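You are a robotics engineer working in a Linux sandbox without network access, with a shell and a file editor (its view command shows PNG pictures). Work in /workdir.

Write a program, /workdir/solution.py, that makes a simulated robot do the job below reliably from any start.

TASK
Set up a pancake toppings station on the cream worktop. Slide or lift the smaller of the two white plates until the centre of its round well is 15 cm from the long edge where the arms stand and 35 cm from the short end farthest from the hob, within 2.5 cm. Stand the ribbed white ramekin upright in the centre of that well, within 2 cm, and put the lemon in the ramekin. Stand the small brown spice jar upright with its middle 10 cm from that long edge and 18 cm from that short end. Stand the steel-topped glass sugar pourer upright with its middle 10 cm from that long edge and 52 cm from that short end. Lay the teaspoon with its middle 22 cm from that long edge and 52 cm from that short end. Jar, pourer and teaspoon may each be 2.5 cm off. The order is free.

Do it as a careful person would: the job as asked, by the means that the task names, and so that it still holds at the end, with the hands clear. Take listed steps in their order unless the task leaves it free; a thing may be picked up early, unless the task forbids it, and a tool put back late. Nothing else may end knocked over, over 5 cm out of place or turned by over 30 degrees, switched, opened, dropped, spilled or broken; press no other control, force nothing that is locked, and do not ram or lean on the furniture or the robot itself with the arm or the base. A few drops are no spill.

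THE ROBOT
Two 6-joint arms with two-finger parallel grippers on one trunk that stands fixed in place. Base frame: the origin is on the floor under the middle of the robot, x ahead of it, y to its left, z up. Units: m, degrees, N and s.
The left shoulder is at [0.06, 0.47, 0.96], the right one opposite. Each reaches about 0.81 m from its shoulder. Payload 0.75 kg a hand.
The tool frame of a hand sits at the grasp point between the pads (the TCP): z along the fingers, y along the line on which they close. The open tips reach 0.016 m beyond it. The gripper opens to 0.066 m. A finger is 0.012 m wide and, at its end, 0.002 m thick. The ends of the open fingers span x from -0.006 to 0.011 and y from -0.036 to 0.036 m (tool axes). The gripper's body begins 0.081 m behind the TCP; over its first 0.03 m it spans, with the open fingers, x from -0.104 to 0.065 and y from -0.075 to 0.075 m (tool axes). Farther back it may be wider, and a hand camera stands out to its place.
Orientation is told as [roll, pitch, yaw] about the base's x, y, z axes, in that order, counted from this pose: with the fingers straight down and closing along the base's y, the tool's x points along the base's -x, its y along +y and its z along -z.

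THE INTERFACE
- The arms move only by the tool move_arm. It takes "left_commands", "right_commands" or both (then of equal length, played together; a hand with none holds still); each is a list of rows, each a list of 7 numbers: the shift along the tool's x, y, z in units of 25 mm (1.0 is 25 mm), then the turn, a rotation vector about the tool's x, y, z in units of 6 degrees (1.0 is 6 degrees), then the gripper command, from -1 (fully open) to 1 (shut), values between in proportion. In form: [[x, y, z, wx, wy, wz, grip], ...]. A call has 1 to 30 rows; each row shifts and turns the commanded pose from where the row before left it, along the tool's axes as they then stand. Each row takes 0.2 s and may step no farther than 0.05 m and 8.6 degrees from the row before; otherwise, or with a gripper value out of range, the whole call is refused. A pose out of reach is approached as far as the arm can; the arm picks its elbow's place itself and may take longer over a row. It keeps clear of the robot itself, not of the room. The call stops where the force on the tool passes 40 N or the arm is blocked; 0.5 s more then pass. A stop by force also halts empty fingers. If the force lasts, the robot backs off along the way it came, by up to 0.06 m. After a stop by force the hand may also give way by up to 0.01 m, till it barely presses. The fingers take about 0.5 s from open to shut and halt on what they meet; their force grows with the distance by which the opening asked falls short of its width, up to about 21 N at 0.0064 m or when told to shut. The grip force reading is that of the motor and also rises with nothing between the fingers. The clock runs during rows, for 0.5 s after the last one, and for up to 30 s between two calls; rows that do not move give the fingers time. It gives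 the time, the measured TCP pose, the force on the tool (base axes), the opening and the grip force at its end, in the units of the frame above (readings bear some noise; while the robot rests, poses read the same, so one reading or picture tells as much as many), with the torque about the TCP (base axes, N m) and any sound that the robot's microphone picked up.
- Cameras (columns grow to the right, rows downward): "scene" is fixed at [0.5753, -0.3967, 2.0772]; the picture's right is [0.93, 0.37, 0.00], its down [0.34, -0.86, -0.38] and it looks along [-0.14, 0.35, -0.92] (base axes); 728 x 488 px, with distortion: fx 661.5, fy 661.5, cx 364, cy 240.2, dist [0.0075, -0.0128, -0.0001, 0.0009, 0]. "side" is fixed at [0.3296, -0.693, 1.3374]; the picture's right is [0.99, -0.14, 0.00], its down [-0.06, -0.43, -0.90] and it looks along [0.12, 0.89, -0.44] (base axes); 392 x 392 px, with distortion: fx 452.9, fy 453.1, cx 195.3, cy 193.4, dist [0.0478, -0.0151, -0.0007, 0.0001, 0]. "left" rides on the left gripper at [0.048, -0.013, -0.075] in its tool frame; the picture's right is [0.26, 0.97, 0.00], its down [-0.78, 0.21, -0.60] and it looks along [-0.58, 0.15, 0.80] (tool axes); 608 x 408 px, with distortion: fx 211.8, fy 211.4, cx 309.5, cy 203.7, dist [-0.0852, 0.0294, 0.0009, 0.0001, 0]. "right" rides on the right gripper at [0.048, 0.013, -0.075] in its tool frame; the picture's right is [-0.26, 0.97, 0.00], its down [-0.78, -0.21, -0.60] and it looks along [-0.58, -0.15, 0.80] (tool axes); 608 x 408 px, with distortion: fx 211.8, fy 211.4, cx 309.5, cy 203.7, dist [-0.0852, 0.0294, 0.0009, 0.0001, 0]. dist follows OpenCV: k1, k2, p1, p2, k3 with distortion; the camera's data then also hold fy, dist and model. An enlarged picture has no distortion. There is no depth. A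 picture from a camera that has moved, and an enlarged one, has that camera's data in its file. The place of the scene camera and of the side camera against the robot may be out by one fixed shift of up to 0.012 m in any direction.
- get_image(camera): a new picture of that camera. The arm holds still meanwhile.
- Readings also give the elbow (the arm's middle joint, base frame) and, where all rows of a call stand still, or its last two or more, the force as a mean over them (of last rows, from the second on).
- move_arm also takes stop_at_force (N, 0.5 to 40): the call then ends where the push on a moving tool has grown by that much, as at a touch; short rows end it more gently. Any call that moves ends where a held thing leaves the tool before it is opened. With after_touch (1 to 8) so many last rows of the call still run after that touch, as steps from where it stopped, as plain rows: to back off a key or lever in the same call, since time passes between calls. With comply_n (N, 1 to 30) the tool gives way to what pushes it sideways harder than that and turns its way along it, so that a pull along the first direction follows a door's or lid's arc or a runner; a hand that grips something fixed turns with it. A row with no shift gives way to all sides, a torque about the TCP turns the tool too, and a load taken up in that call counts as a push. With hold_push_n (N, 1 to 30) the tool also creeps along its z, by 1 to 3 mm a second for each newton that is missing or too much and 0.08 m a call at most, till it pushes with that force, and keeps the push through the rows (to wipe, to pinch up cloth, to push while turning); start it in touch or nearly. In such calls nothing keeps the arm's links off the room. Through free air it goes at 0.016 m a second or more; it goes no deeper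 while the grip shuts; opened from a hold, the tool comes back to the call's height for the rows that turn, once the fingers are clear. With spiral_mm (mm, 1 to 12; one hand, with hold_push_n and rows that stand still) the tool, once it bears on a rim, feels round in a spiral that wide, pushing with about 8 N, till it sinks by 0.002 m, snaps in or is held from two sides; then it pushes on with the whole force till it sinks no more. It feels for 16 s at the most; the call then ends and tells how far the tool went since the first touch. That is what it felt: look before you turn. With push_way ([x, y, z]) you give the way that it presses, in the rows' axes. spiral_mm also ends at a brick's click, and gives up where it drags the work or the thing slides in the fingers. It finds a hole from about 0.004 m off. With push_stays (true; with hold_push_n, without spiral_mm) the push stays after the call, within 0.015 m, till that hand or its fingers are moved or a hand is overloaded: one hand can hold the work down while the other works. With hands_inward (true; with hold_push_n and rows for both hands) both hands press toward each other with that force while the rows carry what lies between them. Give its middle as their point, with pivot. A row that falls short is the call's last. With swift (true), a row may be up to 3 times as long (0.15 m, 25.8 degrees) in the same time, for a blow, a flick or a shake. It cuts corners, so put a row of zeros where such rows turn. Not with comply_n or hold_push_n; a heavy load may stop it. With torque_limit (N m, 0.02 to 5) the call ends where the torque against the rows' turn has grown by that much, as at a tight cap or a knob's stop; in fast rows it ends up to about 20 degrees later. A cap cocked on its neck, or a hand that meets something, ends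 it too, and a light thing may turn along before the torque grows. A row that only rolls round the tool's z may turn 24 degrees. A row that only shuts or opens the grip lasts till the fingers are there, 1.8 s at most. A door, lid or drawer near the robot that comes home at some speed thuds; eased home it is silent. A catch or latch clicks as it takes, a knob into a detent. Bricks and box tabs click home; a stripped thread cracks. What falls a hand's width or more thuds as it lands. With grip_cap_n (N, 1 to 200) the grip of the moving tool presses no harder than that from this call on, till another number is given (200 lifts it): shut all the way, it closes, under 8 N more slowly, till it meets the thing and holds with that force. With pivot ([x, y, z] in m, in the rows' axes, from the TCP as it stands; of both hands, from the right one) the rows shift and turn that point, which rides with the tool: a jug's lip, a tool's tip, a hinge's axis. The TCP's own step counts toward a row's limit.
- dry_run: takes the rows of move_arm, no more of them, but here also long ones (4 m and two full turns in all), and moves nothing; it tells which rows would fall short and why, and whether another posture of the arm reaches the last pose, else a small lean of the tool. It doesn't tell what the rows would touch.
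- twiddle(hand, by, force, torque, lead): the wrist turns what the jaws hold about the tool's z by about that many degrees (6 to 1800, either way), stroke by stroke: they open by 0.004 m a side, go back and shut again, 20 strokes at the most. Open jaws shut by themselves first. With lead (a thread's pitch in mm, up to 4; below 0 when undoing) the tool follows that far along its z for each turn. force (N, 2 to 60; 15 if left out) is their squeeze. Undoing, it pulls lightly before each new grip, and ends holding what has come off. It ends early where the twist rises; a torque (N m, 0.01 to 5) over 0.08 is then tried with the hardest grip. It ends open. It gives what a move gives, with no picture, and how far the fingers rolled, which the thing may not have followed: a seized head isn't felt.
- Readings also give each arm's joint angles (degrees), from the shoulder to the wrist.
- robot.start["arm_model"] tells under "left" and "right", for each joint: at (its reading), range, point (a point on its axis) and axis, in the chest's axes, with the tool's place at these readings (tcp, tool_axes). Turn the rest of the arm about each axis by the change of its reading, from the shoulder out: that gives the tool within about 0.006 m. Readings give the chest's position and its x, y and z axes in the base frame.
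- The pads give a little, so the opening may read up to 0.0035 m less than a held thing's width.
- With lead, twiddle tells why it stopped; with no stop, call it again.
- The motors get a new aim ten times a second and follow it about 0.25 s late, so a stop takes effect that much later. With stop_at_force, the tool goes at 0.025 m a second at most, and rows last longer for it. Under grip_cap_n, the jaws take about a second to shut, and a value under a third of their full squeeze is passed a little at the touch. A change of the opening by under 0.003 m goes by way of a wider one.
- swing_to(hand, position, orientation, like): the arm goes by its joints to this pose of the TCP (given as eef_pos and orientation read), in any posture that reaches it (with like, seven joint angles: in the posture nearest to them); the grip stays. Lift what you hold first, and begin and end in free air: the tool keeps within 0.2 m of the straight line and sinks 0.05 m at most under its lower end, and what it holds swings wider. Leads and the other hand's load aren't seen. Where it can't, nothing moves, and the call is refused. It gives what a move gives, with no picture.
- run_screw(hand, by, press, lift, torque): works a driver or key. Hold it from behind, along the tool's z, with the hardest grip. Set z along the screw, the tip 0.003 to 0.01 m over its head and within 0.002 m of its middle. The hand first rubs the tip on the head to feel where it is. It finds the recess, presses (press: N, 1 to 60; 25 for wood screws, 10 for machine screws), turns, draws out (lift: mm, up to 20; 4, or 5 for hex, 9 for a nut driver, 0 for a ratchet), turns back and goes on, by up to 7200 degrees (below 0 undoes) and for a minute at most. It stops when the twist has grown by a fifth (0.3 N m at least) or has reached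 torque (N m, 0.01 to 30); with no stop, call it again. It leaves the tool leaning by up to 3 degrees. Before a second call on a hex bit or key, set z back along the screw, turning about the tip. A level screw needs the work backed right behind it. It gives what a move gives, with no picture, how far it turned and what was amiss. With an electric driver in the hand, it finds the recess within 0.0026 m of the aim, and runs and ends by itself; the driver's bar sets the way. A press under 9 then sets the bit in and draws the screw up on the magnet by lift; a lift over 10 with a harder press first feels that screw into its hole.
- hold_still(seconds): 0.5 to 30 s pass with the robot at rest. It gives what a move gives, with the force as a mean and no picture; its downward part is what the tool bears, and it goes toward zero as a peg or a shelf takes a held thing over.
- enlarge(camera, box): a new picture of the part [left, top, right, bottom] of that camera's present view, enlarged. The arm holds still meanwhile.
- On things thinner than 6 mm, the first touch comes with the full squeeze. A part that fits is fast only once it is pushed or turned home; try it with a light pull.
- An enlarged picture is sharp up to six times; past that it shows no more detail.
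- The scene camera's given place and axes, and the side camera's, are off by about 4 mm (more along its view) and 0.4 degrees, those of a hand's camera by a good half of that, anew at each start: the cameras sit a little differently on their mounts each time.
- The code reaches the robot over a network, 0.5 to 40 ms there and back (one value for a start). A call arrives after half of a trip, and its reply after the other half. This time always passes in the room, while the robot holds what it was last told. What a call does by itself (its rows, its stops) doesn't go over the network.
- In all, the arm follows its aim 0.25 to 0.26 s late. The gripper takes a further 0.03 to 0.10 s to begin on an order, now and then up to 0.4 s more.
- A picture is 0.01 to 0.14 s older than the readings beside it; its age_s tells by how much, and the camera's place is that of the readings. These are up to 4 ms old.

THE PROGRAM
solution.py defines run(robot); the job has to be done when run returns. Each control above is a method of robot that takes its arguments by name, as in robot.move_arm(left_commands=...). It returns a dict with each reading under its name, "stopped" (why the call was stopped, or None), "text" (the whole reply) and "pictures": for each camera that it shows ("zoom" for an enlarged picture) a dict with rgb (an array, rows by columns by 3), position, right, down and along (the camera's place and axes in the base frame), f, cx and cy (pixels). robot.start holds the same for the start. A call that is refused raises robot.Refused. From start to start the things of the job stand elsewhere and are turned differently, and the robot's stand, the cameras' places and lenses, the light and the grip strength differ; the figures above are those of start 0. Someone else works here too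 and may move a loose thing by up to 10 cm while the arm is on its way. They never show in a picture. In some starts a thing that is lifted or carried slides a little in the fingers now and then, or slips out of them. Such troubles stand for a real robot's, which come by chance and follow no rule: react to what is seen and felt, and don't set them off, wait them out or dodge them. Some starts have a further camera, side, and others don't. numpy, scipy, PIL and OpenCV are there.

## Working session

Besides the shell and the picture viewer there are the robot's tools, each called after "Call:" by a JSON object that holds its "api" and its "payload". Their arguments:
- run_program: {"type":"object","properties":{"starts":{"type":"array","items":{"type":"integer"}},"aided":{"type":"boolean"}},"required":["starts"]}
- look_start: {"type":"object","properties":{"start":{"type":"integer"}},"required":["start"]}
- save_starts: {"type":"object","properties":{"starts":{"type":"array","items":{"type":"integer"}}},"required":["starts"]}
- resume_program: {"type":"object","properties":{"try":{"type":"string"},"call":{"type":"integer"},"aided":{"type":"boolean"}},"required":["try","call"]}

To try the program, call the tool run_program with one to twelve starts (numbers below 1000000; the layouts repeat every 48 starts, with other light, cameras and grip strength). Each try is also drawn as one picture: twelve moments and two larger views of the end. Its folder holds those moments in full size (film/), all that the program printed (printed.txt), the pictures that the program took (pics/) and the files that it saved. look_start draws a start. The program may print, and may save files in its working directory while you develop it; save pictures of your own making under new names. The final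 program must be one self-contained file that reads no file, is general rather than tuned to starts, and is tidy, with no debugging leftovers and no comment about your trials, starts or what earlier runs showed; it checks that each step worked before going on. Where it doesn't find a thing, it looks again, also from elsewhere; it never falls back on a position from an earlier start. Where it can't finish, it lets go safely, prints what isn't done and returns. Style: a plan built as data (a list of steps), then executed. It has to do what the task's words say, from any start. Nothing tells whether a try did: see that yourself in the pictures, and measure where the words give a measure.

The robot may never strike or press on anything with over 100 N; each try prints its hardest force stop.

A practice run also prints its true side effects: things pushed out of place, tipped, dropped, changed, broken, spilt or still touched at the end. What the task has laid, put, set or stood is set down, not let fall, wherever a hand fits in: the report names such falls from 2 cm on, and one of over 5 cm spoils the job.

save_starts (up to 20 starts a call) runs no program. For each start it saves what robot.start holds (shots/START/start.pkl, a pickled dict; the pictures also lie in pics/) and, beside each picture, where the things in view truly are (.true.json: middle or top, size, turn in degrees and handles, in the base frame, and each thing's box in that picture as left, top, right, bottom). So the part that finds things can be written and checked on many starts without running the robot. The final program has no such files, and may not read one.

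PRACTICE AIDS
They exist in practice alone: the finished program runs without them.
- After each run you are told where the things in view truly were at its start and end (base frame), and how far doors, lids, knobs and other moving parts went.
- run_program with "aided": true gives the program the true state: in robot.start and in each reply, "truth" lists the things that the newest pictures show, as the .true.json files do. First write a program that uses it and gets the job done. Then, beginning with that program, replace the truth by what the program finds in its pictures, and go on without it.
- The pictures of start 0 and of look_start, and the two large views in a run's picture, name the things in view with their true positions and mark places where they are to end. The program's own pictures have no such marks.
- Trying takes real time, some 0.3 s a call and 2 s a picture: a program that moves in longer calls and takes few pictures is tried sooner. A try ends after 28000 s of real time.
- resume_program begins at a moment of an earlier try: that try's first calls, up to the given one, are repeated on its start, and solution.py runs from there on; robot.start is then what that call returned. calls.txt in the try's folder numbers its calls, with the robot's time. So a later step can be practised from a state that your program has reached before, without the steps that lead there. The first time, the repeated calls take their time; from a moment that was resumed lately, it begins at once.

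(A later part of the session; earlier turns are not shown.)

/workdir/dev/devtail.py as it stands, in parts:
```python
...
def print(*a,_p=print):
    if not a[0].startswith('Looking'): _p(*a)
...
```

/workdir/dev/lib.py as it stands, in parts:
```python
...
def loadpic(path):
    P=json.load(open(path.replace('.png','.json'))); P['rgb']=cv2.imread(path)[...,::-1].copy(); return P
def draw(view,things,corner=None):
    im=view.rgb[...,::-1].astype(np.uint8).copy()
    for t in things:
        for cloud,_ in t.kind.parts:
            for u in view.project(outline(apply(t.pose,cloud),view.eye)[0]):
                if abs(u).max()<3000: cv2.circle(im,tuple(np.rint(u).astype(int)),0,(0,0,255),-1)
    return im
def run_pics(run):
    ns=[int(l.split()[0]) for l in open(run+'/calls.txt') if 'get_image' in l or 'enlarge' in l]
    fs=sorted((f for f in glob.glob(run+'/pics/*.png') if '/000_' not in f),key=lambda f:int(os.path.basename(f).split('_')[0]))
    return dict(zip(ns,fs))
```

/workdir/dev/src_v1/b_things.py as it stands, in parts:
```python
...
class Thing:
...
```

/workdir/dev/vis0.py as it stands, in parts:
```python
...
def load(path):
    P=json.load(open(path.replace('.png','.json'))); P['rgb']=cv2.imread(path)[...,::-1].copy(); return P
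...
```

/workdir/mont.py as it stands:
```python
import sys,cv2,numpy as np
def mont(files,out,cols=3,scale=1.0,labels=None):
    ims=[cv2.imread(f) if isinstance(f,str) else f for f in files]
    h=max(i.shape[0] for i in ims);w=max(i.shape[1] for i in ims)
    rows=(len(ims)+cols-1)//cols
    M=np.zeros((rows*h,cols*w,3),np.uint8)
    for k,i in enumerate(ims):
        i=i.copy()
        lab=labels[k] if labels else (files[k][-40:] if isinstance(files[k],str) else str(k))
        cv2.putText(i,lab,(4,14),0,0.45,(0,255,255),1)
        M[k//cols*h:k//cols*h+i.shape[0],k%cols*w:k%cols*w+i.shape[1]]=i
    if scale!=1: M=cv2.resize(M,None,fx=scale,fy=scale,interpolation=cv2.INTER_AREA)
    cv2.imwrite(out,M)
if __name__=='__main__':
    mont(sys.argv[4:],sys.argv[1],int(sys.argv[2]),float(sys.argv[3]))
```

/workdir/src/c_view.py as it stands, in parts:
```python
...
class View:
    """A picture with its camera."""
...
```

Call:
{"api": "run_program", "payload": {"starts": [0,1,2,3,4,6,7,8,10,12,15,16], "aided": true}}

```text
start 0: the program ran to its end; ended at 583 s after 413 calls; force stops 1, the hardest at 40 N; side effects: lemon is still touched; ramekin is still touched; picture: runs/009_start0/film.png
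truly, at the start (base frame, m): side plate middle [0.41, 0.15, 0.86], turned 180.0 degrees; island worktop top [0.68, 0.5, 0.85], turned 180.0 degrees; ramekin middle [0.461, -0.147, 0.873], turned 164.0 degrees; spice jar middle [0.56, -0.251, 0.9], turned -72.0 degrees; sugar pourer middle [0.568, 0.306, 0.917], turned 97.0 degrees; lemon middle [0.649, -0.085, 0.878], turned -161.0 degrees; teaspoon middle [0.609, 0.085, 0.857], turned -90.0 degrees; lid middle [0.56, -0.251, 0.944], turned -72.0 degrees
truly, at the end (base frame, m): side plate middle [0.458, 0.042, 0.86], turned -179.0 degrees; island worktop top [0.68, 0.5, 0.85], turned 180.0 degrees; ramekin middle [0.151, -0.205, 1.082], turned -142.0 degrees; spice jar middle [0.399, -0.12, 0.9], turned -53.0 degrees; sugar pourer middle [0.402, 0.218, 0.917], turned 90.0 degrees; lemon middle [0.155, -0.194, 1.1], turned -112.0 degrees; teaspoon middle [0.527, 0.212, 0.857], turned -30.0 degrees; lid middle [0.399, -0.12, 0.944], turned -53.0 degrees
Not done: the ramekin is not at its place.
Not done: the jar is not at its place.
Not done: the lemon is not at its place.

start 1: the program ran to its end; ended at 335 s after 211 calls; force stops 1, the hardest at 40 N; side effects: none; picture: runs/009_start1/film.png
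truly, at the start (base frame, m): side plate middle [0.41, 0.1, 0.86], turned 180.0 degrees; island worktop top [0.68, 0.45, 0.85], turned 180.0 degrees; ramekin middle [0.356, -0.259, 0.873], turned -2.0 degrees; spice jar middle [0.52, -0.187, 0.9], turned -85.0 degrees; sugar pourer middle [0.662, 0.139, 0.917], turned -176.0 degrees; lemon middle [0.526, -0.284, 0.878], turned 46.0 degrees; teaspoon middle [0.556, 0.087, 0.857], turned -90.0 degrees; lid middle [0.52, -0.187, 0.944], turned -85.0 degrees
truly, at the end (base frame, m): side plate middle [0.401, -0.021, 0.86], turned -179.0 degrees; island worktop top [0.68, 0.45, 0.85], turned 180.0 degrees; ramekin middle [0.356, -0.259, 0.873], turned -2.0 degrees; spice jar middle [0.402, -0.173, 0.9], turned -75.0 degrees; sugar pourer middle [0.408, 0.165, 0.917], turned -175.0 degrees; lemon middle [0.526, -0.284, 0.878], turned 46.0 degrees; teaspoon middle [0.537, -0.007, 0.857], turned -90.0 degrees; lid middle [0.402, -0.173, 0.944], turned -75.0 degrees
Not done: the plate is not at its place.
Not done: the spoon is not at its place.
Not done: the ramekin is not at its place.
Not done: the lemon is not at its place.

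start 2: the program ran to its end; ended at 327 s after 210 calls; force stops 0; side effects: none; picture: runs/009_start2/film.png
truly, at the start (base frame, m): side plate middle [0.41, 0.1, 0.86], turned 180.0 degrees; island worktop top [0.68, 0.45, 0.85], turned 180.0 degrees; ramekin middle [0.449, -0.277, 0.873], turned -147.0 degrees; spice jar middle [0.568, -0.267, 0.9], turned -133.0 degrees; sugar pourer middle [0.464, 0.26, 0.917], turned 146.0 degrees; lemon middle [0.67, -0.095, 0.878], turned -97.0 degrees; teaspoon middle [0.541, -0.011, 0.857], turned -90.0 degrees; lid middle [0.568, -0.267, 0.944], turned -133.0 degrees
truly, at the end (base frame, m): side plate middle [0.39, -0.012, 0.86], turned -168.0 degrees; island worktop top [0.68, 0.45, 0.85], turned 180.0 degrees; ramekin middle [0.449, -0.277, 0.873], turned -147.0 degrees; spice jar middle [0.402, -0.168, 0.9], turned -112.0 degrees; sugar pourer middle [0.401, 0.169, 0.917], turned 136.0 degrees; lemon middle [0.67, -0.095, 0.878], turned -97.0 degrees; teaspoon middle [0.541, -0.011, 0.857], turned -90.0 degrees; lid middle [0.402, -0.168, 0.944], turned -112.0 degrees; bottle cap middle [0.405, 0.565, 1.056], turned 162.0 degrees
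Not done: the plate is not at its place.
Not done: the spoon is not at its place.
Not done: the ramekin is not at its place.
Not done: the lemon is not at its place.

start 3: the program ran to its end; ended at 442 s after 266 calls; force stops 0; side effects: none; picture: runs/009_start3/film.png
truly, at the start (base frame, m): side plate middle [0.41, 0.0, 0.86], turned -180.0 degrees; island worktop top [0.68, 0.35, 0.85], turned -180.0 degrees; ramekin middle [0.37, -0.344, 0.873], turned 80.0 degrees; spice jar middle [0.619, -0.266, 0.9], turned 118.0 degrees; sugar pourer middle [0.465, 0.155, 0.917], turned 164.0 degrees; lemon middle [0.661, -0.37, 0.878], turned 41.0 degrees; teaspoon middle [0.601, -0.055, 0.857], turned -90.0 degrees; lid middle [0.619, -0.266, 0.944], turned 118.0 degrees
truly, at the end (base frame, m): side plate middle [0.446, -0.091, 0.86], turned 180.0 degrees; island worktop top [0.68, 0.35, 0.85], turned -180.0 degrees; ramekin middle [0.443, -0.095, 0.879], turned 101.0 degrees; spice jar middle [0.402, -0.269, 0.9], turned 128.0 degrees; sugar pourer middle [0.404, 0.067, 0.917], turned 155.0 degrees; lemon middle [0.44, -0.096, 0.896], turned 97.0 degrees; teaspoon middle [0.601, -0.055, 0.857], turned -90.0 degrees; lid middle [0.402, -0.269, 0.944], turned 128.0 degrees; bottle cap middle [0.405, 0.465, 1.056], turned 162.0 degrees; batter bottle middle [0.405, 0.465, 0.956], turned 162.0 degrees
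Not done: the spoon is not at its place.

start 4: the program ran to its end; ended at 535 s after 366 calls; force stops 0; side effects: lemon is still touched; ramekin is still touched; picture: runs/009_start4/film.png
truly, at the start (base frame, m): side plate middle [0.41, 0.05, 0.86], turned -180.0 degrees; ramekin middle [0.475, -0.31, 0.873], turned 81.0 degrees; spice jar middle [0.571, -0.233, 0.9], turned 110.0 degrees; sugar pourer middle [0.59, 0.176, 0.917], turned -6.0 degrees; lemon middle [0.657, -0.182, 0.878], turned -61.0 degrees; teaspoon middle [0.588, -0.034, 0.857], turned -90.0 degrees; lid middle [0.571, -0.233, 0.944], turned 110.0 degrees
truly, at the end (base frame, m): side plate middle [0.451, -0.043, 0.86], turned -180.0 degrees; island worktop top [0.68, 0.4, 0.85], turned -180.0 degrees; ramekin middle [0.128, -0.218, 1.085], turned 164.0 degrees; spice jar middle [0.403, -0.217, 0.9], turned 119.0 degrees; sugar pourer middle [0.4, 0.118, 0.917], turned -21.0 degrees; lemon middle [0.13, -0.213, 1.1], turned 74.0 degrees; teaspoon middle [0.521, 0.131, 0.857], turned -91.0 degrees; lid middle [0.403, -0.217, 0.944], turned 119.0 degrees; bottle cap middle [0.405, 0.515, 1.056], turned 162.0 degrees
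Not done: the ramekin is not at its place.
Not done: the lemon is not at its place.

start 6: the program ran to its end; ended at 304 s after 215 calls; force stops 0; side effects: none; picture: runs/009_start6/film.png
truly, at the start (base frame, m): side plate middle [0.41, 0.05, 0.86], turned -180.0 degrees; island worktop top [0.68, 0.4, 0.85], turned -180.0 degrees; ramekin middle [0.354, -0.239, 0.873], turned 174.0 degrees; spice jar middle [0.385, -0.33, 0.9], turned -176.0 degrees; sugar pourer middle [0.664, 0.201, 0.917], turned -107.0 degrees; lemon middle [0.659, -0.246, 0.878], turned 44.0 degrees; teaspoon middle [0.59, 0.128, 0.857], turned -90.0 degrees; lid middle [0.385, -0.33, 0.944], turned -176.0 degrees
truly, at the end (base frame, m): side plate middle [0.446, -0.041, 0.86], turned 179.0 degrees; island worktop top [0.68, 0.4, 0.85], turned -180.0 degrees; ramekin middle [0.436, -0.036, 0.879], turned -164.0 degrees; spice jar middle [0.4, -0.218, 0.9], turned -166.0 degrees; sugar pourer middle [0.404, 0.118, 0.917], turned -136.0 degrees; lemon middle [0.437, -0.037, 0.897], turned 73.0 degrees; teaspoon middle [0.513, 0.116, 0.857], turned 172.0 degrees; lid middle [0.4, -0.218, 0.944], turned -166.0 degrees; bottle cap middle [0.405, 0.515, 1.056], turned 162.0 degrees; batter bottle middle [0.405, 0.515, 0.956], turned 162.0 degrees

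start 7: the program ran to its end; ended at 485 s after 320 calls; force stops 0; side effects: none; picture: runs/009_start7/film.png
truly, at the start (base frame, m): side plate middle [0.46, 0.1, 0.86], turned 180.0 degrees; island worktop top [0.73, 0.45, 0.85], turned 180.0 degrees; ramekin middle [0.396, -0.292, 0.873], turned 91.0 degrees; spice jar middle [0.687, -0.183, 0.9], turned -71.0 degrees; sugar pourer middle [0.494, 0.28, 0.917], turned 167.0 degrees; lemon middle [0.648, -0.279, 0.878], turned 29.0 degrees; teaspoon middle [0.61, 0.103, 0.857], turned -90.0 degrees; lid middle [0.687, -0.183, 0.944], turned -71.0 degrees
truly, at the end (base frame, m): side plate middle [0.46, 0.1, 0.86], turned 180.0 degrees; island worktop top [0.73, 0.45, 0.85], turned 180.0 degrees; ramekin middle [0.459, 0.09, 0.879], turned 130.0 degrees; spice jar middle [0.454, -0.167, 0.9], turned -33.0 degrees; sugar pourer middle [0.698, 0.337, 0.917], turned -170.0 degrees; lemon middle [0.458, 0.09, 0.894], turned 53.0 degrees; teaspoon middle [0.571, 0.17, 0.857], turned -59.0 degrees; lid middle [0.454, -0.167, 0.944], turned -33.0 degrees
Not done: the plate is not at its place.
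Not done: the pourer is not at its place.

start 8: the program ran to its end; ended at 394 s after 255 calls; force stops 0; side effects: none; picture: runs/009_start8/film.png
truly, at the start (base frame, m): side plate middle [0.41, 0.15, 0.86], turned 180.0 degrees; island worktop top [0.68, 0.5, 0.85], turned 180.0 degrees; ramekin middle [0.358, -0.185, 0.873], turned 113.0 degrees; spice jar middle [0.495, -0.166, 0.9], turned 6.0 degrees; sugar pourer middle [0.488, 0.305, 0.917], turned -157.0 degrees; lemon middle [0.622, -0.223, 0.878], turned -42.0 degrees; teaspoon middle [0.622, 0.138, 0.857], turned -90.0 degrees; lid middle [0.495, -0.166, 0.944], turned 6.0 degrees; bottle cap middle [0.405, 0.615, 1.056], turned 162.0 degrees
truly, at the end (base frame, m): side plate middle [0.456, 0.044, 0.86], turned -179.0 degrees; island worktop top [0.68, 0.5, 0.85], turned 180.0 degrees; ramekin middle [0.451, 0.046, 0.879], turned 125.0 degrees; spice jar middle [0.4, -0.122, 0.9], turned 15.0 degrees; sugar pourer middle [0.399, 0.213, 0.917], turned -178.0 degrees; lemon middle [0.454, 0.042, 0.895], turned 43.0 degrees; teaspoon middle [0.622, 0.138, 0.857], turned -90.0 degrees; lid middle [0.4, -0.122, 0.944], turned 15.0 degrees
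Not done: the spoon is not at its place.

start 10: the program ran to its end; ended at 648 s after 389 calls; force stops 0; side effects: spice tipped; picture: runs/009_start10/film.png
truly, at the start (base frame, m): side plate middle [0.46, 0.1, 0.86], turned 180.0 degrees; ramekin middle [0.415, -0.231, 0.873], turned -147.0 degrees; spice jar middle [0.577, -0.279, 0.9], turned 92.0 degrees; sugar pourer middle [0.522, 0.307, 0.917], turned 160.0 degrees; lemon middle [0.67, -0.286, 0.878], turned 128.0 degrees; teaspoon middle [0.619, -0.036, 0.857], turned -90.0 degrees; lid middle [0.577, -0.279, 0.944], turned 92.0 degrees
truly, at the end (base frame, m): side plate middle [0.497, 0.01, 0.86], turned 179.0 degrees; island worktop top [0.73, 0.45, 0.85], turned 180.0 degrees; ramekin middle [0.5, 0.001, 0.879], turned -156.0 degrees; spice jar middle [0.496, -0.307, 0.872], turned 175.0 degrees; sugar pourer middle [0.453, 0.168, 0.917], turned 141.0 degrees; lemon middle [0.499, -0.001, 0.909], turned 71.0 degrees; teaspoon middle [0.67, -0.016, 0.857], turned -32.0 degrees; lid middle [0.492, -0.352, 0.872], turned 175.0 degrees
Not done: the spoon is not at its place.
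Not done: the jar is not at its place.

start 12: the program ran to its end; ended at 532 s after 298 calls; force stops 0; side effects: ramekin is still touched; picture: runs/009_start12/film.png
truly, at the start (base frame, m): side plate middle [0.41, 0.05, 0.86], turned -180.0 degrees; island worktop top [0.68, 0.4, 0.85], turned -180.0 degrees; ramekin middle [0.491, -0.225, 0.873], turned 93.0 degrees; spice jar middle [0.39, -0.309, 0.9], turned -159.0 degrees; sugar pourer middle [0.5, 0.288, 0.917], turned 41.0 degrees; lemon middle [0.69, -0.25, 0.878], turned -163.0 degrees; teaspoon middle [0.601, -0.069, 0.857], turned -90.0 degrees; lid middle [0.39, -0.309, 0.944], turned -159.0 degrees
truly, at the end (base frame, m): side plate middle [0.445, -0.038, 0.86], turned 179.0 degrees; island worktop top [0.68, 0.4, 0.85], turned -180.0 degrees; ramekin middle [0.127, -0.219, 1.078], turned 123.0 degrees; spice jar middle [0.402, -0.22, 0.9], turned -147.0 degrees; sugar pourer middle [0.392, 0.11, 0.917], turned 21.0 degrees; lemon middle [0.128, -0.214, 1.094], turned -110.0 degrees; teaspoon middle [0.601, -0.069, 0.857], turned -90.0 degrees; lid middle [0.402, -0.22, 0.944], turned -147.0 degrees; bottle cap middle [0.405, 0.515, 1.056], turned 162.0 degrees
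Not done: the spoon is not at its place.
Not done: the ramekin is not at its place.
Not done: the lemon is not at its place.

start 15: the program ran to its end; ended at 551 s after 346 calls; force stops 3, the hardest at 40 N; side effects: lemon is still touched; ramekin is still touched; picture: runs/009_start15/film.png
truly, at the start (base frame, m): side plate middle [0.46, 0.0, 0.86], turned -180.0 degrees; island worktop top [0.73, 0.35, 0.85], turned -180.0 degrees; ramekin middle [0.422, -0.298, 0.873], turned -42.0 degrees; spice jar middle [0.49, -0.409, 0.9], turned 62.0 degrees; sugar pourer middle [0.68, 0.11, 0.917], turned -160.0 degrees; lemon middle [0.636, -0.346, 0.878], turned -97.0 degrees; teaspoon middle [0.616, -0.149, 0.857], turned -90.0 degrees; lid middle [0.49, -0.409, 0.944], turned 62.0 degrees
truly, at the end (base frame, m): side plate middle [0.497, -0.089, 0.86], turned -178.0 degrees; island worktop top [0.73, 0.35, 0.85], turned -180.0 degrees; ramekin middle [0.132, -0.209, 1.079], turned -41.0 degrees; spice jar middle [0.452, -0.272, 0.9], turned 82.0 degrees; sugar pourer middle [0.68, 0.11, 0.917], turned -160.0 degrees; lemon middle [0.134, -0.202, 1.096], turned -107.0 degrees; teaspoon middle [0.493, 0.143, 0.857], turned -90.0 degrees; lid middle [0.452, -0.272, 0.944], turned 82.0 degrees; bottle cap middle [0.455, 0.465, 1.056], turned 162.0 degrees; batter bottle middle [0.455, 0.465, 0.956], turned 162.0 degrees
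Not done: the spoon is not at its place.
Not done: the pourer is not at its place.
Not done: the ramekin is not at its place.
Not done: the lemon is not at its place.

start 16: the program ran to its end; ended at 391 s after 264 calls; force stops 0; side effects: none; picture: runs/009_start16/film.png
truly, at the start (base frame, m): side plate middle [0.41, 0.0, 0.86], turned -180.0 degrees; island worktop top [0.68, 0.35, 0.85], turned -180.0 degrees; ramekin middle [0.349, -0.402, 0.873], turned 21.0 degrees; spice jar middle [0.518, -0.308, 0.9], turned -172.0 degrees; sugar pourer middle [0.664, 0.101, 0.917], turned -101.0 degrees; lemon middle [0.701, -0.289, 0.878], turned 10.0 degrees; teaspoon middle [0.548, -0.137, 0.857], turned -90.0 degrees; lid middle [0.518, -0.308, 0.944], turned -172.0 degrees; bottle cap middle [0.405, 0.465, 1.056], turned 162.0 degrees
truly, at the end (base frame, m): side plate middle [0.45, -0.095, 0.86], turned -179.0 degrees; island worktop top [0.68, 0.35, 0.85], turned -180.0 degrees; ramekin middle [0.453, -0.094, 0.879], turned 51.0 degrees; spice jar middle [0.403, -0.267, 0.9], turned -161.0 degrees; sugar pourer middle [0.401, 0.071, 0.917], turned -101.0 degrees; lemon middle [0.45, -0.092, 0.896], turned 30.0 degrees; teaspoon middle [0.521, 0.069, 0.857], turned -68.0 degrees; lid middle [0.403, -0.267, 0.944], turned -161.0 degrees; bottle cap middle [0.405, 0.465, 1.056], turned 162.0 degrees; batter bottle middle [0.405, 0.465, 0.956], turned 162.0 degrees
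```

```bash
cd /workdir && cat > sm <<'E'
#!/usr/bin/env python3
import sys,glob,re
for d in sorted(glob.glob('runs/'+sys.argv[1]),key=lambda d:(d[:8],int(d.split('start')[1]))):
    o=[]
    for l in open(d+'/log.txt'):
        w=l.split()
        if len(w)<3: continue
        if w[2]=='STEP': o.append(f'{w[0]}:{w[3][:3]}{w[4][0].upper()}')
        elif w[2]=='SETBACK':
            t=' '.join(w[3:]); k=[v for a,v in (('did not get','miss'),('not where','unseen'),('been moved','moved'),('left the','slip'),('force','force'),('reach','reach'),('blocked','blocked')) if a in t]
            o.append('!'+(k[0] if k else t[:30]))
        elif w[2]=='MOVED' and len(sys.argv)>2: o.append(f'<{w[0]} {w[3][:3]} '+re.sub(r'[\s.]+',' ',l[l.index('[')+1:l.index(']')]).strip()+'>')
        elif w[2] in('RESULT','CRASH'): o.append('\n    '+' '.join(w[2:]))
    print(d[5:].replace('start',''),' '.join(o))
E
chmod +x sm; ./sm '009*'
```

```text
009_0 13:plaL 37:spoL !miss 63:spoL !slip 89:spoL !miss 114:spoL !miss 139:spoL 175:spoL !miss 201:spoL 236:pouL !force 272:pouL 302:ramR 334:jarR 371:lemR 
    RESULT pla 11 jar 1 pou 3 spo 11 ram 394/t30 lem 12/t45 z 1.1
009_1 13:spoL !unseen 27:spoL !unseen 40:spoL !unseen 52:spoL !unseen 64:spoL !unseen 77:spoL !unseen 89:spoL !unseen 101:plaL 126:pouL !force 148:pouL 181:jarR 
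    RESULT pla 53 jar 4 pou 9 spo 178 ram 242 lem 172 z 0.878
009_2 12:plaR 36:spoL !unseen 48:spoL !unseen 60:spoL !unseen 72:spoL !unseen 84:spoL !unseen 96:spoL !unseen 108:spoL !unseen 120:plaL 145:pouL 176:jarR 
    RESULT pla 61 jar 3 pou 1 spo 182 ram 271 lem 286 z 0.878
009_3 !reach 14:plaR 39:pouL 70:spoL !moved 84:spoL !moved 98:spoL !moved 113:spoL !moved 127:spoL !moved 141:spoL !moved 156:spoL !moved 171:ramR 202:jarR 234:lemR 
    RESULT pla 10 jar 2 pou 5 spo 149 ram 5 lem 3/t34 z 0.896
009_4 13:plaR 37:pouL 69:spoL !moved 85:spoL !slip 108:ramR 140:ramR 177:plaR 200:spoL 235:pouL 265:ramR 296:jarR 329:lemR 
    RESULT pla 7 jar 4 pou 2 spo 11 ram 367/t18 lem 5/t29 z 1.1
009_6 13:plaR !unseen 29:plaR 54:spoL 90:pouL 121:ramR 152:jarR 182:lemR 
    RESULT pla 10 jar 2 pou 4 spo 8 ram 11 lem 1/t37 z 0.897
009_7 13:plaL !unseen 27:plaL !unseen 43:plaL !unseen 57:plaL !unseen 73:plaL !unseen 87:plaL !unseen 103:plaL !unseen 117:pouL 150:ramR 184:spoL 218:ramL 254:jarR 286:lemR 
    RESULT pla 108 jar 5 pou 299 spo 1 ram 10 lem 1/t21 z 0.894
009_8 12:plaL 37:spoL !unseen 51:spoL !unseen 65:spoL !unseen 79:spoL !unseen 93:spoL !moved 105:spoL !unseen 117:spoL !unseen 131:pouL 160:ramR 192:jarR 223:lemR 
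    RESULT pla 8 jar 2 pou 7 spo 131 ram 5 lem 5/t24 z 0.895
009_10 13:spoL !miss 35:spoL !moved 49:spoL !moved 63:spoL !moved 77:spoL !moved 91:spoL !moved 105:spoL !moved 119:plaR 142:pouL 172:ramR !slip 196:ramR !slip 220:ramR 252:jarR !unseen 264:jarR !unseen 276:jarR !unseen 288:jarR !unseen 302:jarR !unseen 316:jarR !unseen 330:jarR !unseen 344:lemR 
    RESULT pla 10 jar 145/t90 pou 4 spo 211 ram 9 lem 2/t30 z 0.909
009_12 13:plaR 37:pouL 67:ramR 102:jarR 133:lemR 172:spoL !moved 190:spoL !moved 208:spoL !moved 226:spoL !moved 244:spoL !moved 262:spoL !moved 280:spoL !moved 
    RESULT pla 13 jar 2 pou 13 spo 206 ram 366/t14 lem 5/t25 z 1.094
009_15 !reach 14:plaR 38:spoR !force 61:spoR 97:spoL !unseen 111:spoL !force 138:spoL !slip 161:spoL !force 184:spoL !slip 208:ramR !slip 232:ramR 263:jarR !unseen 279:jarR 310:lemR 
    RESULT pla 11 jar 3 pou 233 spo 106 ram 384/t16 lem 7/t28 z 1.096
009_16 16:plaR 40:spoR 76:plaR 102:spoL 135:pouL 167:ramR 199:jarR 231:lemR 
    RESULT pla 5 jar 4 pou 1 spo 1 ram 3 lem 4/t35 z 0.896
```

```bash
cd /workdir && ./lg 009_start1 'sight|CHECK' 13 27; ./lg 009_start3 'sight|CHECK' 70 84; ./lg 009_start7 'sight|CHECK' 13 27;  ./lg 009_start8 'sight|CHECK' 37 51; ./lg 009_start2 'sight|CHECK' 36 48; ./lg 009_start10 'sight|CHECK' 35 49
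```

```text
== runs/009_start1
15 sight spoon moved [1.1 -1.5 -0] 0 score 0.6
15 CHECK spoon [257 435 0] e[1 -2] y-0
18 sight spoon moved [1.6 -4.9 -0.5] 1 score 0.68
18 CHECK spoon [258 431 -1] e[2 -6] y1
20 sight spoon moved [0 0 0] 0 score 0.0
20 CHECK spoon [258 431 -1] e[21 88] y1
== runs/009_start3
72 sight spoon moved [-1.1 0.7 0.4] 1 score 0.69
72 CHECK spoon [300 396 0] e[-1 1] y1
75 sight spoon moved [1 -5.5 -0.7] 1 score 0.7
75 CHECK spoon [301 391 0] e[0 -4] y3
77 sight spoon moved [-1.8 29.1 -3.2] -1 score 0.58
77 CHECK spoon [300 420 -3] e[-1 25] y2
== runs/009_start7
15 sight plate moved [0 0.3 2] 0 score 0.72
15 CHECK plate [111 451 2] e[1 1]
18 sight plate moved [-0.5 1.1 0.8] 0 score 0.61
18 CHECK plate [110 452 3] e[0 2]
20 sight plate moved [0 0 0] 0 score 0.0
20 CHECK plate [110 452 3] e[0 2]
== runs/009_start8
39 sight spoon moved [-2 -1.6 -0.4] 1 score 0.54
39 CHECK spoon [320 437 0] e[-2 -1] y2
42 sight spoon moved [-0.9 10.9 -0.2] 5 score 0.46
42 CHECK spoon [319 448 -1] e[-3 10] y6
44 sight spoon moved [-0.8 -1.3 -0] -1 score 0.37
44 CHECK spoon [319 447 -1] e[-3 9] y6
== runs/009_start2
38 sight spoon moved [-0.4 0.3 -0.7] 0 score 0.45
38 CHECK spoon [239 338 -1] e[-2 -1] y1
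41 sight spoon moved [1.8 -7.8 0.2] 5 score 0.35
41 CHECK spoon [241 330 0] e[0 -9] y6
== runs/009_start10
37 sight spoon moved [-4.6 0.7 -0.6] 0 score 0.56
37 CHECK spoon [316 334 -1] e[-4 0] y0
40 sight spoon moved [-7.2 4.2 2.1] 1 score 0.61
40 CHECK spoon [309 338 2] e[-11 4] y1
42 sight spoon moved [-2.2 1.8 -0.3] 1 score 0.56
42 CHECK spoon [306 340 1] e[-14 6] y2
```

```bash
cd /workdir && cat > dev/show.py <<'E'
from lib import *
# show.py scale cols RUN:n,n,n ... : pictures with the fitted outlines
if os.path.exists('v/a.png'): os.remove('v/a.png')
ims=[];lab=[]
for a in sys.argv[3:]:
    r,ns=a.split(':'); r=r.replace('_','_start'); run=glob.glob(f'runs/{r}')[0]; S={s['n']:s for s in pickle.load(open(run+'/snaps.pkl','rb'))['snaps']}
    for n in map(int,ns.split(',')):
        v=View(loadpic(run_pics(run)[n])); th=[]
        if n in S: v.pose=S[n]['pose']; th=[Thing(*t) for t in S[n]['things']]
        im=draw(v,th); ims.append(cv2.resize(im,(608,int(608*im.shape[0]/im.shape[1])),interpolation=cv2.INTER_AREA) if im.shape[1]!=608 else im); lab.append(a.split(':')[0]+f':{n}')
mont(ims,'v/a.png',int(sys.argv[2]),float(sys.argv[1]),lab)
E
python3 dev/show.py 0.8 3 009_3:72,75,77 009_7:15,18,20 009_8:39,42,44 009_10:37,40,42 && echo ok
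```

```text
ok
```

View /workdir/v/a.png

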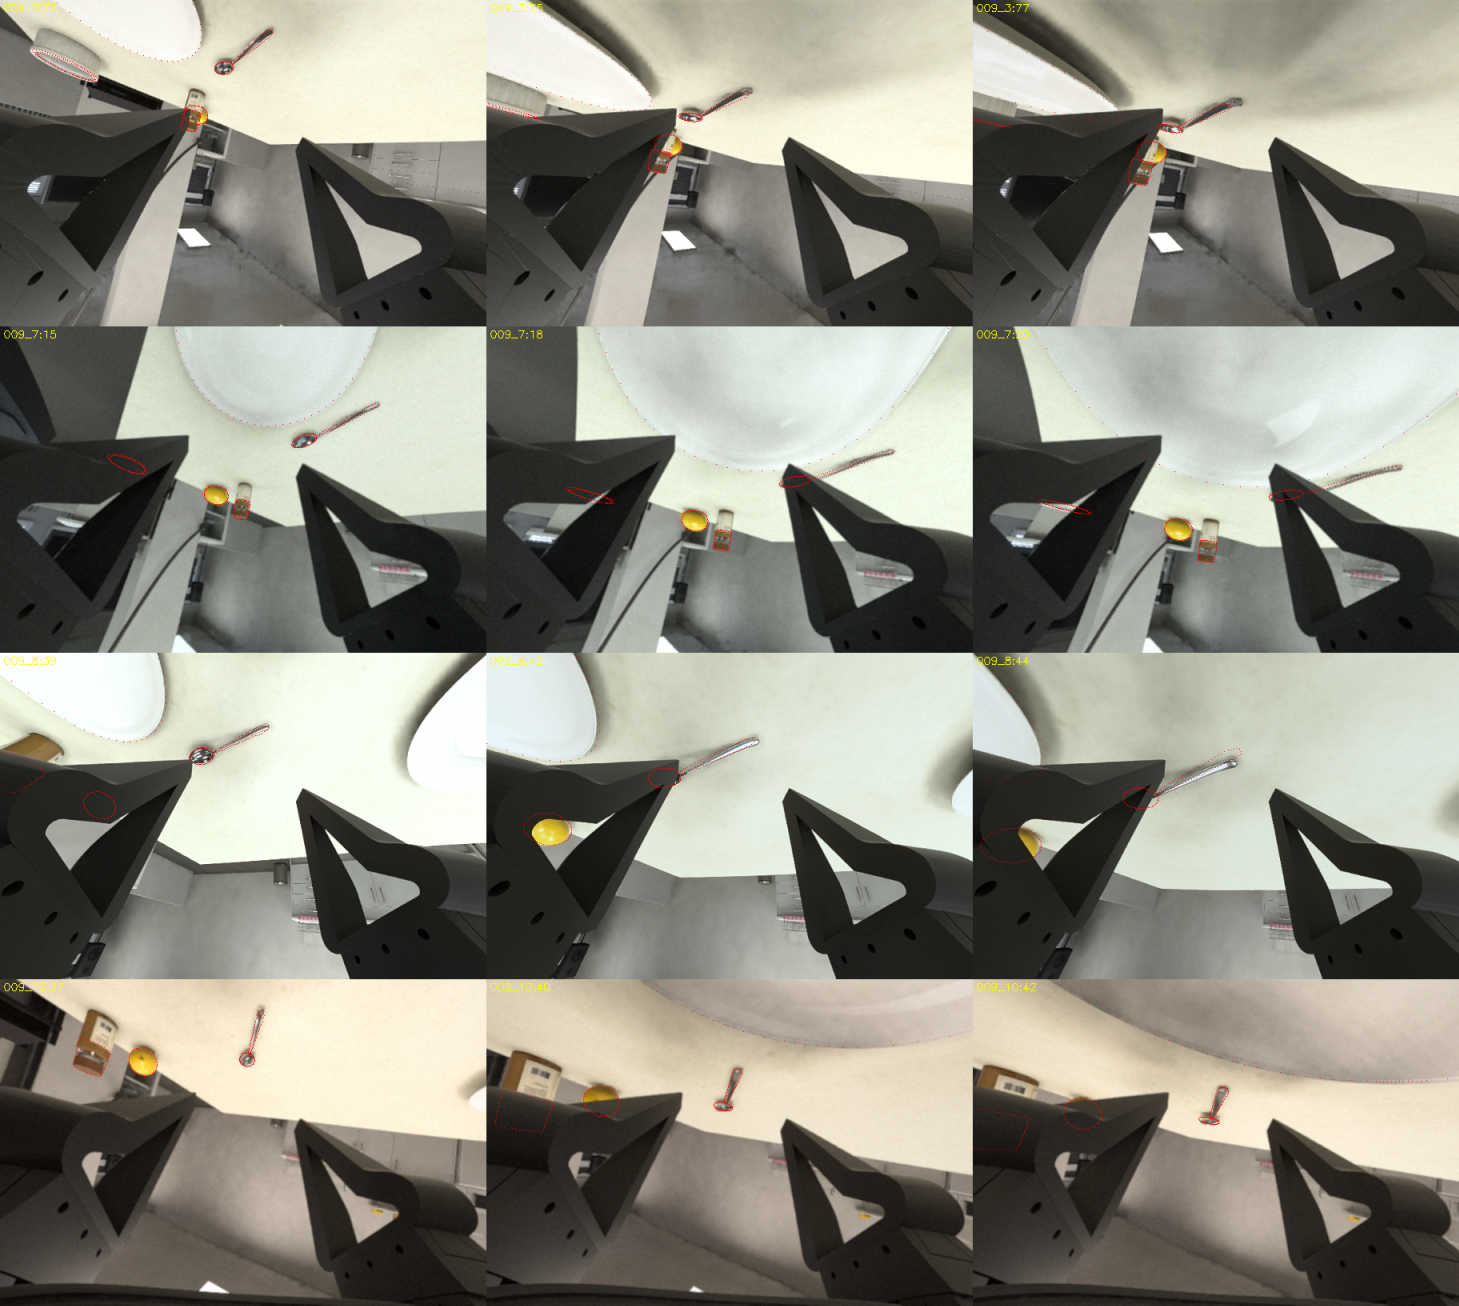

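```bash
cd /workdir && W=150 ./lg 009_start0 'STEP|grip l 0.00|peek|STOP|MOVED' 37 272 | cut -c1-150; ./lg '009*' 'STOPPED|MOVED' | cut -c1-130
```

```text
== runs/009_start0
37 STEP spoon left cost 1.3 to [0.22 0.52] skew -40 x -48 op 47 | tilt 25 lean 0 q[-28 -28 38 -13 58 26] | tilt 25 lean 0 q[-27 -61 97 -4 30 4]
54 peek spoon [0.609, 0.085, 0.857] tilt 0 yaw -90.0 [0.85, 0.864] hand [0.607 0.137 0.871] w 0.0467
55 grip l 0.005 -> 0.0054
58 peek spoon [0.609, 0.085, 0.857] tilt 0 yaw -90.0 [0.85, 0.864] hand [0.587 0.163 0.94] w 0.0284
63 STEP spoon left cost 1.3 to [0.22 0.52] skew -40 x -48 op 47 | tilt 25 lean 0 q[-27 -28 39 -13 58 27] | tilt 25 lean 0 q[-27 -61 97 -4 30 4]
78 peek spoon [0.609, 0.085, 0.857] tilt 0 yaw -90.0 [0.85, 0.864] hand [0.608 0.137 0.867] w 0.0473
79 grip l 0.005 -> 0.0081
81 STOPPED row 4 (left hand): the held thing left the tool
84 peek spoon [0.634, 0.091, 0.857] tilt 18 yaw -52.0 [0.846, 0.869] hand [0.589 0.163 0.963] w 0.0278
89 STEP spoon left cost 0.5 to [0.22 0.52] skew 0 x -47 op 28 | tilt 25 lean 0 q[-28 -29 40 -14 58 28] | tilt 25 lean 0 q[-27 -61 97 -4 30 4]
105 peek spoon [0.634, 0.091, 0.857] tilt 18 yaw -52.0 [0.846, 0.869] hand [0.597 0.138 0.874] w 0.0278
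106 grip l 0.005 -> 0.0057
109 peek spoon [0.634, 0.091, 0.857] tilt 18 yaw -52.0 [0.846, 0.869] hand [0.577 0.162 0.942] w 0.0275
114 STEP spoon left cost 0.5 to [0.22 0.52] skew 0 x -47 op 28 | tilt 25 lean 0 q[-28 -29 40 -14 57 28] | tilt 25 lean 0 q[-27 -61 97 -4 30 4]
130 peek spoon [0.634, 0.091, 0.857] tilt 18 yaw -52.0 [0.846, 0.869] hand [0.6 0.139 0.88] w 0.0275
131 grip l 0.005 -> 0.0051
134 peek spoon [0.634, 0.091, 0.857] tilt 18 yaw -52.0 [0.846, 0.869] hand [0.581 0.165 0.951] w 0.0281
139 STEP spoon left cost 0.5 to [0.22 0.52] skew -0 x -47 op 28 | tilt 25 lean 0 q[-28 -29 40 -14 57 28] | tilt 25 lean 0 q[-27 -61 97 -4 30 4]
154 peek spoon [0.634, 0.091, 0.857] tilt 18 yaw -52.0 [0.846, 0.869] hand [0.598 0.14 0.877] w 0.0281
155 grip l 0.005 -> 0.0059
157 peek spoon [0.634, 0.091, 0.857] tilt 18 yaw -52.0 [0.846, 0.869] hand [0.599 0.14 0.895] w 0.0059
160 peek plate [0.458, 0.042, 0.86] tilt 0 yaw -179.0 [0.85, 0.87] hand [0.488 0.188 0.913] w 0.0059
162 peek pourer [0.568, 0.306, 0.917] tilt 0 yaw 97.0 [0.85, 0.985] hand [0.475 0.247 0.887] w 0.0059
167 peek pourer [0.568, 0.306, 0.917] tilt 0 yaw 97.0 [0.85, 0.985] hand [0.476 0.245 0.869] w 0.0059
170 peek pourer [0.568, 0.306, 0.917] tilt 0 yaw 97.0 [0.85, 0.985] hand [0.443 0.256 0.937] w 0.0278
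175 STEP spoon left cost 0.5 to [0.22 0.52] skew 0 x -47 op 28 | tilt 25 lean 0 q[-28 -29 41 -14 57 28] | tilt 25 lean 0 q[-27 -61 98 -5 29 4]
192 peek spoon [0.634, 0.091, 0.857] tilt 18 yaw -52.0 [0.846, 0.869] hand [0.598 0.138 0.875] w 0.0278
193 grip l 0.005 -> 0.0057
196 peek spoon [0.634, 0.091, 0.857] tilt 18 yaw -52.0 [0.846, 0.869] hand [0.575 0.162 0.941] w 0.0278
201 STEP spoon left cost 0.5 to [0.22 0.52] skew -0 x -47 op 28 | tilt 25 lean 0 q[-28 -29 40 -14 57 28] | tilt 25 lean 0 q[-27 -61 97 -4 30 5]
216 peek spoon [0.634, 0.091, 0.857] tilt 18 yaw -52.0 [0.846, 0.869] hand [0.598 0.142 0.87] w 0.0275
217 grip l 0.005 -> 0.0084
220 peek spoon [0.635, 0.089, 0.88] tilt 9 yaw -52.0 [0.87, 0.889] hand [0.6 0.14 0.892] w 0.0084
222 peek spoon [0.536, 0.151, 0.897] tilt 10 yaw -36.0 [0.887, 0.908] hand [0.49 0.19 0.909] w 0.0084
224 peek spoon [0.526, 0.213, 0.872] tilt 9 yaw -30.0 [0.862, 0.881] hand [0.476 0.246 0.884] w 0.0084
228 peek spoon [0.527, 0.212, 0.858] tilt 9 yaw -30.0 [0.848, 0.868] hand [0.477 0.245 0.869] w 0.0084
231 peek spoon [0.527, 0.212, 0.857] tilt 5 yaw -30.0 [0.849, 0.865] hand [0.446 0.257 0.938] w 0.0284
236 STEP pourer left cost 0.0 to [0.1 0.52] skew 20 x 5 op 66 | tilt 10 lean 0 q[-17 -47 52 -3 76 3] | tilt 10 lean 0 q[-35 -69 87 -3 64 5]
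250 peek pourer [0.568, 0.306, 0.917] tilt 0 yaw 97.0 [0.85, 0.985] hand [0.569 0.306 0.97] w 0.0659
254 peek pourer [0.568, 0.307, 0.932] tilt 1 yaw 97.0 [0.864, 1.0] hand [0.569 0.307 0.984] w 0.0537
256 peek pourer [0.419, 0.272, 0.918] tilt 1 yaw 91.0 [0.85, 0.987] hand [0.41 0.277 0.989] w 0.0521
260 peek pourer [0.412, 0.212, 0.917] tilt 0 yaw 88.0 [0.85, 0.985] hand [0.404 0.22 0.989] w 0.0518
264 STOPPED row 5 (left hand): the force on the tool passed its limit at 40 N 
267 peek pourer [0.419, 0.198, 0.917] tilt 0 yaw 90.0 [0.85, 0.985] hand [0.387 0.219 1.001] w 0.0659
272 STEP pourer left cost 0.0 to [0.1 0.52] skew 80 x 1 op 66 | tilt 0 lean 0 q[-36 -58 69 -2 80 44] | tilt 0 lean 0 q[-35 -64 77 -2 78 45]
== runs/009_start0
81 STOPPED row 4 (left hand): the held thing left the tool
264 STOPPED row 5 (left hand): the force on the tool passed its limit at 40 N 
401 MOVED ramekin [-26 -27 58] to [0.431, 0.025, 0.937] yaw -171.0 -171.0 tilt 1
403 MOVED ramekin [-7 -8 71] to [0.424, 0.017, 1.008] yaw -171.0 -171.0 tilt 1
406 MOVED ramekin [-273 -226 83] to [0.152, -0.212, 1.096] yaw -172.0 -143.0 tilt 29
411 MOVED ramekin [183 54 -44] to [0.334, -0.159, 1.051] yaw -143.0 -164.0 tilt 22
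413 MOVED ramekin [-183 -46 31] to [0.151, -0.205, 1.082] yaw -164.0 -142.0 tilt 30
== runs/009_start1
19 MOVED spoon [-19 -94 0] to [0.537, -0.007, 0.857] yaw -90.0 -90.0 tilt 18
141 STOPPED row 4 (left hand): the force on the tool passed its limit at 40 N 
== runs/009_start10
188 STOPPED row 10 (right hand): the held thing left the tool
212 STOPPED row 13 (right hand): the held thing left the tool
363 MOVED jar [-67 10 -28] to [0.51, -0.269, 0.872] yaw 92.0 82.0 tilt 90
364 MOVED jar [-14 -38 0] to [0.496, -0.307, 0.872] yaw 82.0 175.0 tilt 90
377 MOVED ramekin [-7 -11 0] to [0.5, 0.001, 0.879] yaw -157.0 -156.0 tilt 0
== runs/009_start12
160 MOVED ramekin [-9 -10 63] to [0.436, -0.051, 0.942] yaw 97.0 97.0 tilt 1
162 MOVED ramekin [-21 -22 74] to [0.415, -0.073, 1.016] yaw 97.0 97.0 tilt 1
165 MOVED ramekin [-290 -142 77] to [0.124, -0.216, 1.094] yaw 97.0 121.0 tilt 10
170 MOVED ramekin [213 -35 -37] to [0.337, -0.253, 1.056] yaw 121.0 86.0 tilt 3
172 MOVED ramekin [-210 37 26] to [0.127, -0.216, 1.082] yaw 86.0 121.0 tilt 11
188 MOVED ramekin [210 -35 -26] to [0.336, -0.254, 1.056] yaw 122.0 86.0 tilt 3
188 MOVED lemon [211 -38 -26] to [0.337, -0.254, 1.072] yaw -110.0 -144.0 tilt 20
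190 MOVED ramekin [-209 38 26] to [0.127, -0.216, 1.082] yaw 86.0 122.0 tilt 12
190 MOVED lemon [-210 41 26] to [0.127, -0.213, 1.098] yaw -144.0 -110.0 tilt 29
206 MOVED ramekin [210 -35 -28] to [0.336, -0.254, 1.055] yaw 122.0 86.0 tilt 4
206 MOVED lemon [211 -38 -27] to [0.337, -0.253, 1.071] yaw -110.0 -144.0 tilt 18
208 MOVED ramekin [-210 36 27] to [0.126, -0.218, 1.082] yaw 86.0 122.0 tilt 13
208 MOVED lemon [-211 39 26] to [0.126, -0.214, 1.097] yaw -144.0 -110.0 tilt 26
224 MOVED ramekin [210 -32 -27] to [0.336, -0.254, 1.054] yaw 123.0 88.0 tilt 4
224 MOVED lemon [211 -34 -26] to [0.337, -0.252, 1.07] yaw -109.0 -143.0 tilt 16
226 MOVED ramekin [-209 34 25] to [0.127, -0.22, 1.079] yaw 88.0 123.0 tilt 13
226 MOVED lemon [-210 36 24] to [0.127, -0.216, 1.094] yaw -143.0 -109.0 tilt 25
242 MOVED ramekin [211 -31 -26] to [0.337, -0.254, 1.054] yaw 123.0 87.0 tilt 4
242 MOVED lemon [211 -34 -25] to [0.337, -0.253, 1.07] yaw -109.0 -144.0 tilt 16
244 MOVED ramekin [-209 35 26] to [0.128, -0.219, 1.08] yaw 87.0 123.0 tilt 13
244 MOVED lemon [-209 38 25] to [0.128, -0.215, 1.095] yaw -144.0 -110.0 tilt 25
260 MOVED ramekin [209 -33 -26] to [0.335, -0.255, 1.054] yaw 123.0 87.0 tilt 4
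260 MOVED lemon [209 -35 -27] to [0.336, -0.253, 1.069] yaw -110.0 -144.0 tilt 16
262 MOVED ramekin [-207 36 24] to [0.128, -0.219, 1.078] yaw 87.0 123.0 tilt 13
262 MOVED lemon [-208 38 24] to [0.128, -0.215, 1.093] yaw -144.0 -110.0 tilt 25
278 MOVED ramekin [209 -31 -25] to [0.335, -0.254, 1.053] yaw 123.0 87.0 tilt 4
278 MOVED lemon [209 -34 -25] to [0.336, -0.253, 1.069] yaw -110.0 -144.0 tilt 16
280 MOVED ramekin [-208 35 25] to [0.127, -0.219, 1.078] yaw 87.0 123.0 tilt 14
280 MOVED lemon [-208 38 24] to [0.128, -0.215, 1.093] yaw -144.0 -110.0 tilt 25
296 MOVED ramekin [210 -34 -26] to [0.336, -0.256, 1.053] yaw 123.0 87.0 tilt 5
296 MOVED lemon [211 -37 -26] to [0.337, -0.255, 1.068] yaw -110.0 -144.0 tilt 16
298 MOVED ramekin [-209 37 25] to [0.127, -0.219, 1.078] yaw 87.0 123.0 tilt 14
298 MOVED lemon [-209 41 26] to [0.128, -0.214, 1.094] yaw -144.0 -110.0 tilt 25
== runs/009_start15
53 STOPPED row 1 (right hand): the force on the tool passed its limit at 40 N 
103 MOVED spoon [11 57 0] to [0.468, 0.137, 0.857] yaw -131.0 -130.0 tilt 14
105 MOVED spoon [9 25 0] to [0.477, 0.164, 0.857] yaw -130.0 -133.0 tilt 13
130 STOPPED row 1 (left hand): the force on the tool passed its limit at 40 N 
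153 STOPPED row 5 (left hand): the held thing left the tool
176 STOPPED row 1 (left hand): the force on the tool passed its limit at 40 N 
200 STOPPED row 5 (left hand): the held thing left the tool
224 STOPPED row 12 (right hand): the held thing left the tool
334 MOVED ramekin [-5 -22 61] to [0.497, -0.111, 0.94] yaw -35.0 -35.0 tilt 2
336 MOVED ramekin [-23 -22 71] to [0.474, -0.133, 1.011] yaw -35.0 -36.0 tilt 2
339 MOVED ramekin [-339 -75 67] to [0.13, -0.207, 1.079] yaw -36.0 -41.0 tilt 15
344 MOVED ramekin [255 -93 -21] to [0.384, -0.302, 1.058] yaw -41.0 -88.0 tilt 8
346 MOVED ramekin [-252 93 21] to [0.132, -0.209, 1.079] yaw -88.0 -41.0 tilt 16
== runs/009_start16
== runs/009_start2
== runs/009_start3
== runs/009_start4
100 STOPPED row 5 (left hand): the held thing left the tool
125 MOVED plate [-8 75 0] to [0.438, 0.038, 0.86] yaw 179.0 -179.0 tilt 0
125 MOVED pourer [-11 46 0] to [0.394, 0.162, 0.917] yaw -21.0 -13.0 tilt 0
127 MOVED plate [-9 56 0] to [0.429, 0.094, 0.86] yaw -179.0 -178.0 tilt 0
127 MOVED pourer [-11 55 0] to [0.383, 0.217, 0.917] yaw -13.0 -12.0 tilt 0
129 MOVED plate [0 5 9] to [0.429, 0.099, 0.869] yaw -178.0 -178.0 tilt 10
133 MOVED plate [1 1 -11] to [0.43, 0.101, 0.86] yaw -178.0 -177.0 tilt 0
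354 MOVED ramekin [-20 -5 63] to [0.43, -0.045, 0.942] yaw 100.0 100.0 tilt 2
356 MOVED ramekin [-22 -25 75] to [0.408, -0.07, 1.017] yaw 100.0 100.0 tilt 2
359 MOVED ramekin [-280 -149 77] to [0.128, -0.221, 1.094] yaw 100.0 163.0 tilt 16
364 MOVED ramekin [211 -30 -35] to [0.338, -0.252, 1.059] yaw 164.0 129.0 tilt 8
366 MOVED ramekin [-210 34 26] to [0.128, -0.218, 1.085] yaw 129.0 164.0 tilt 18
== runs/009_start6
== runs/009_start7
== runs/009_start8
```

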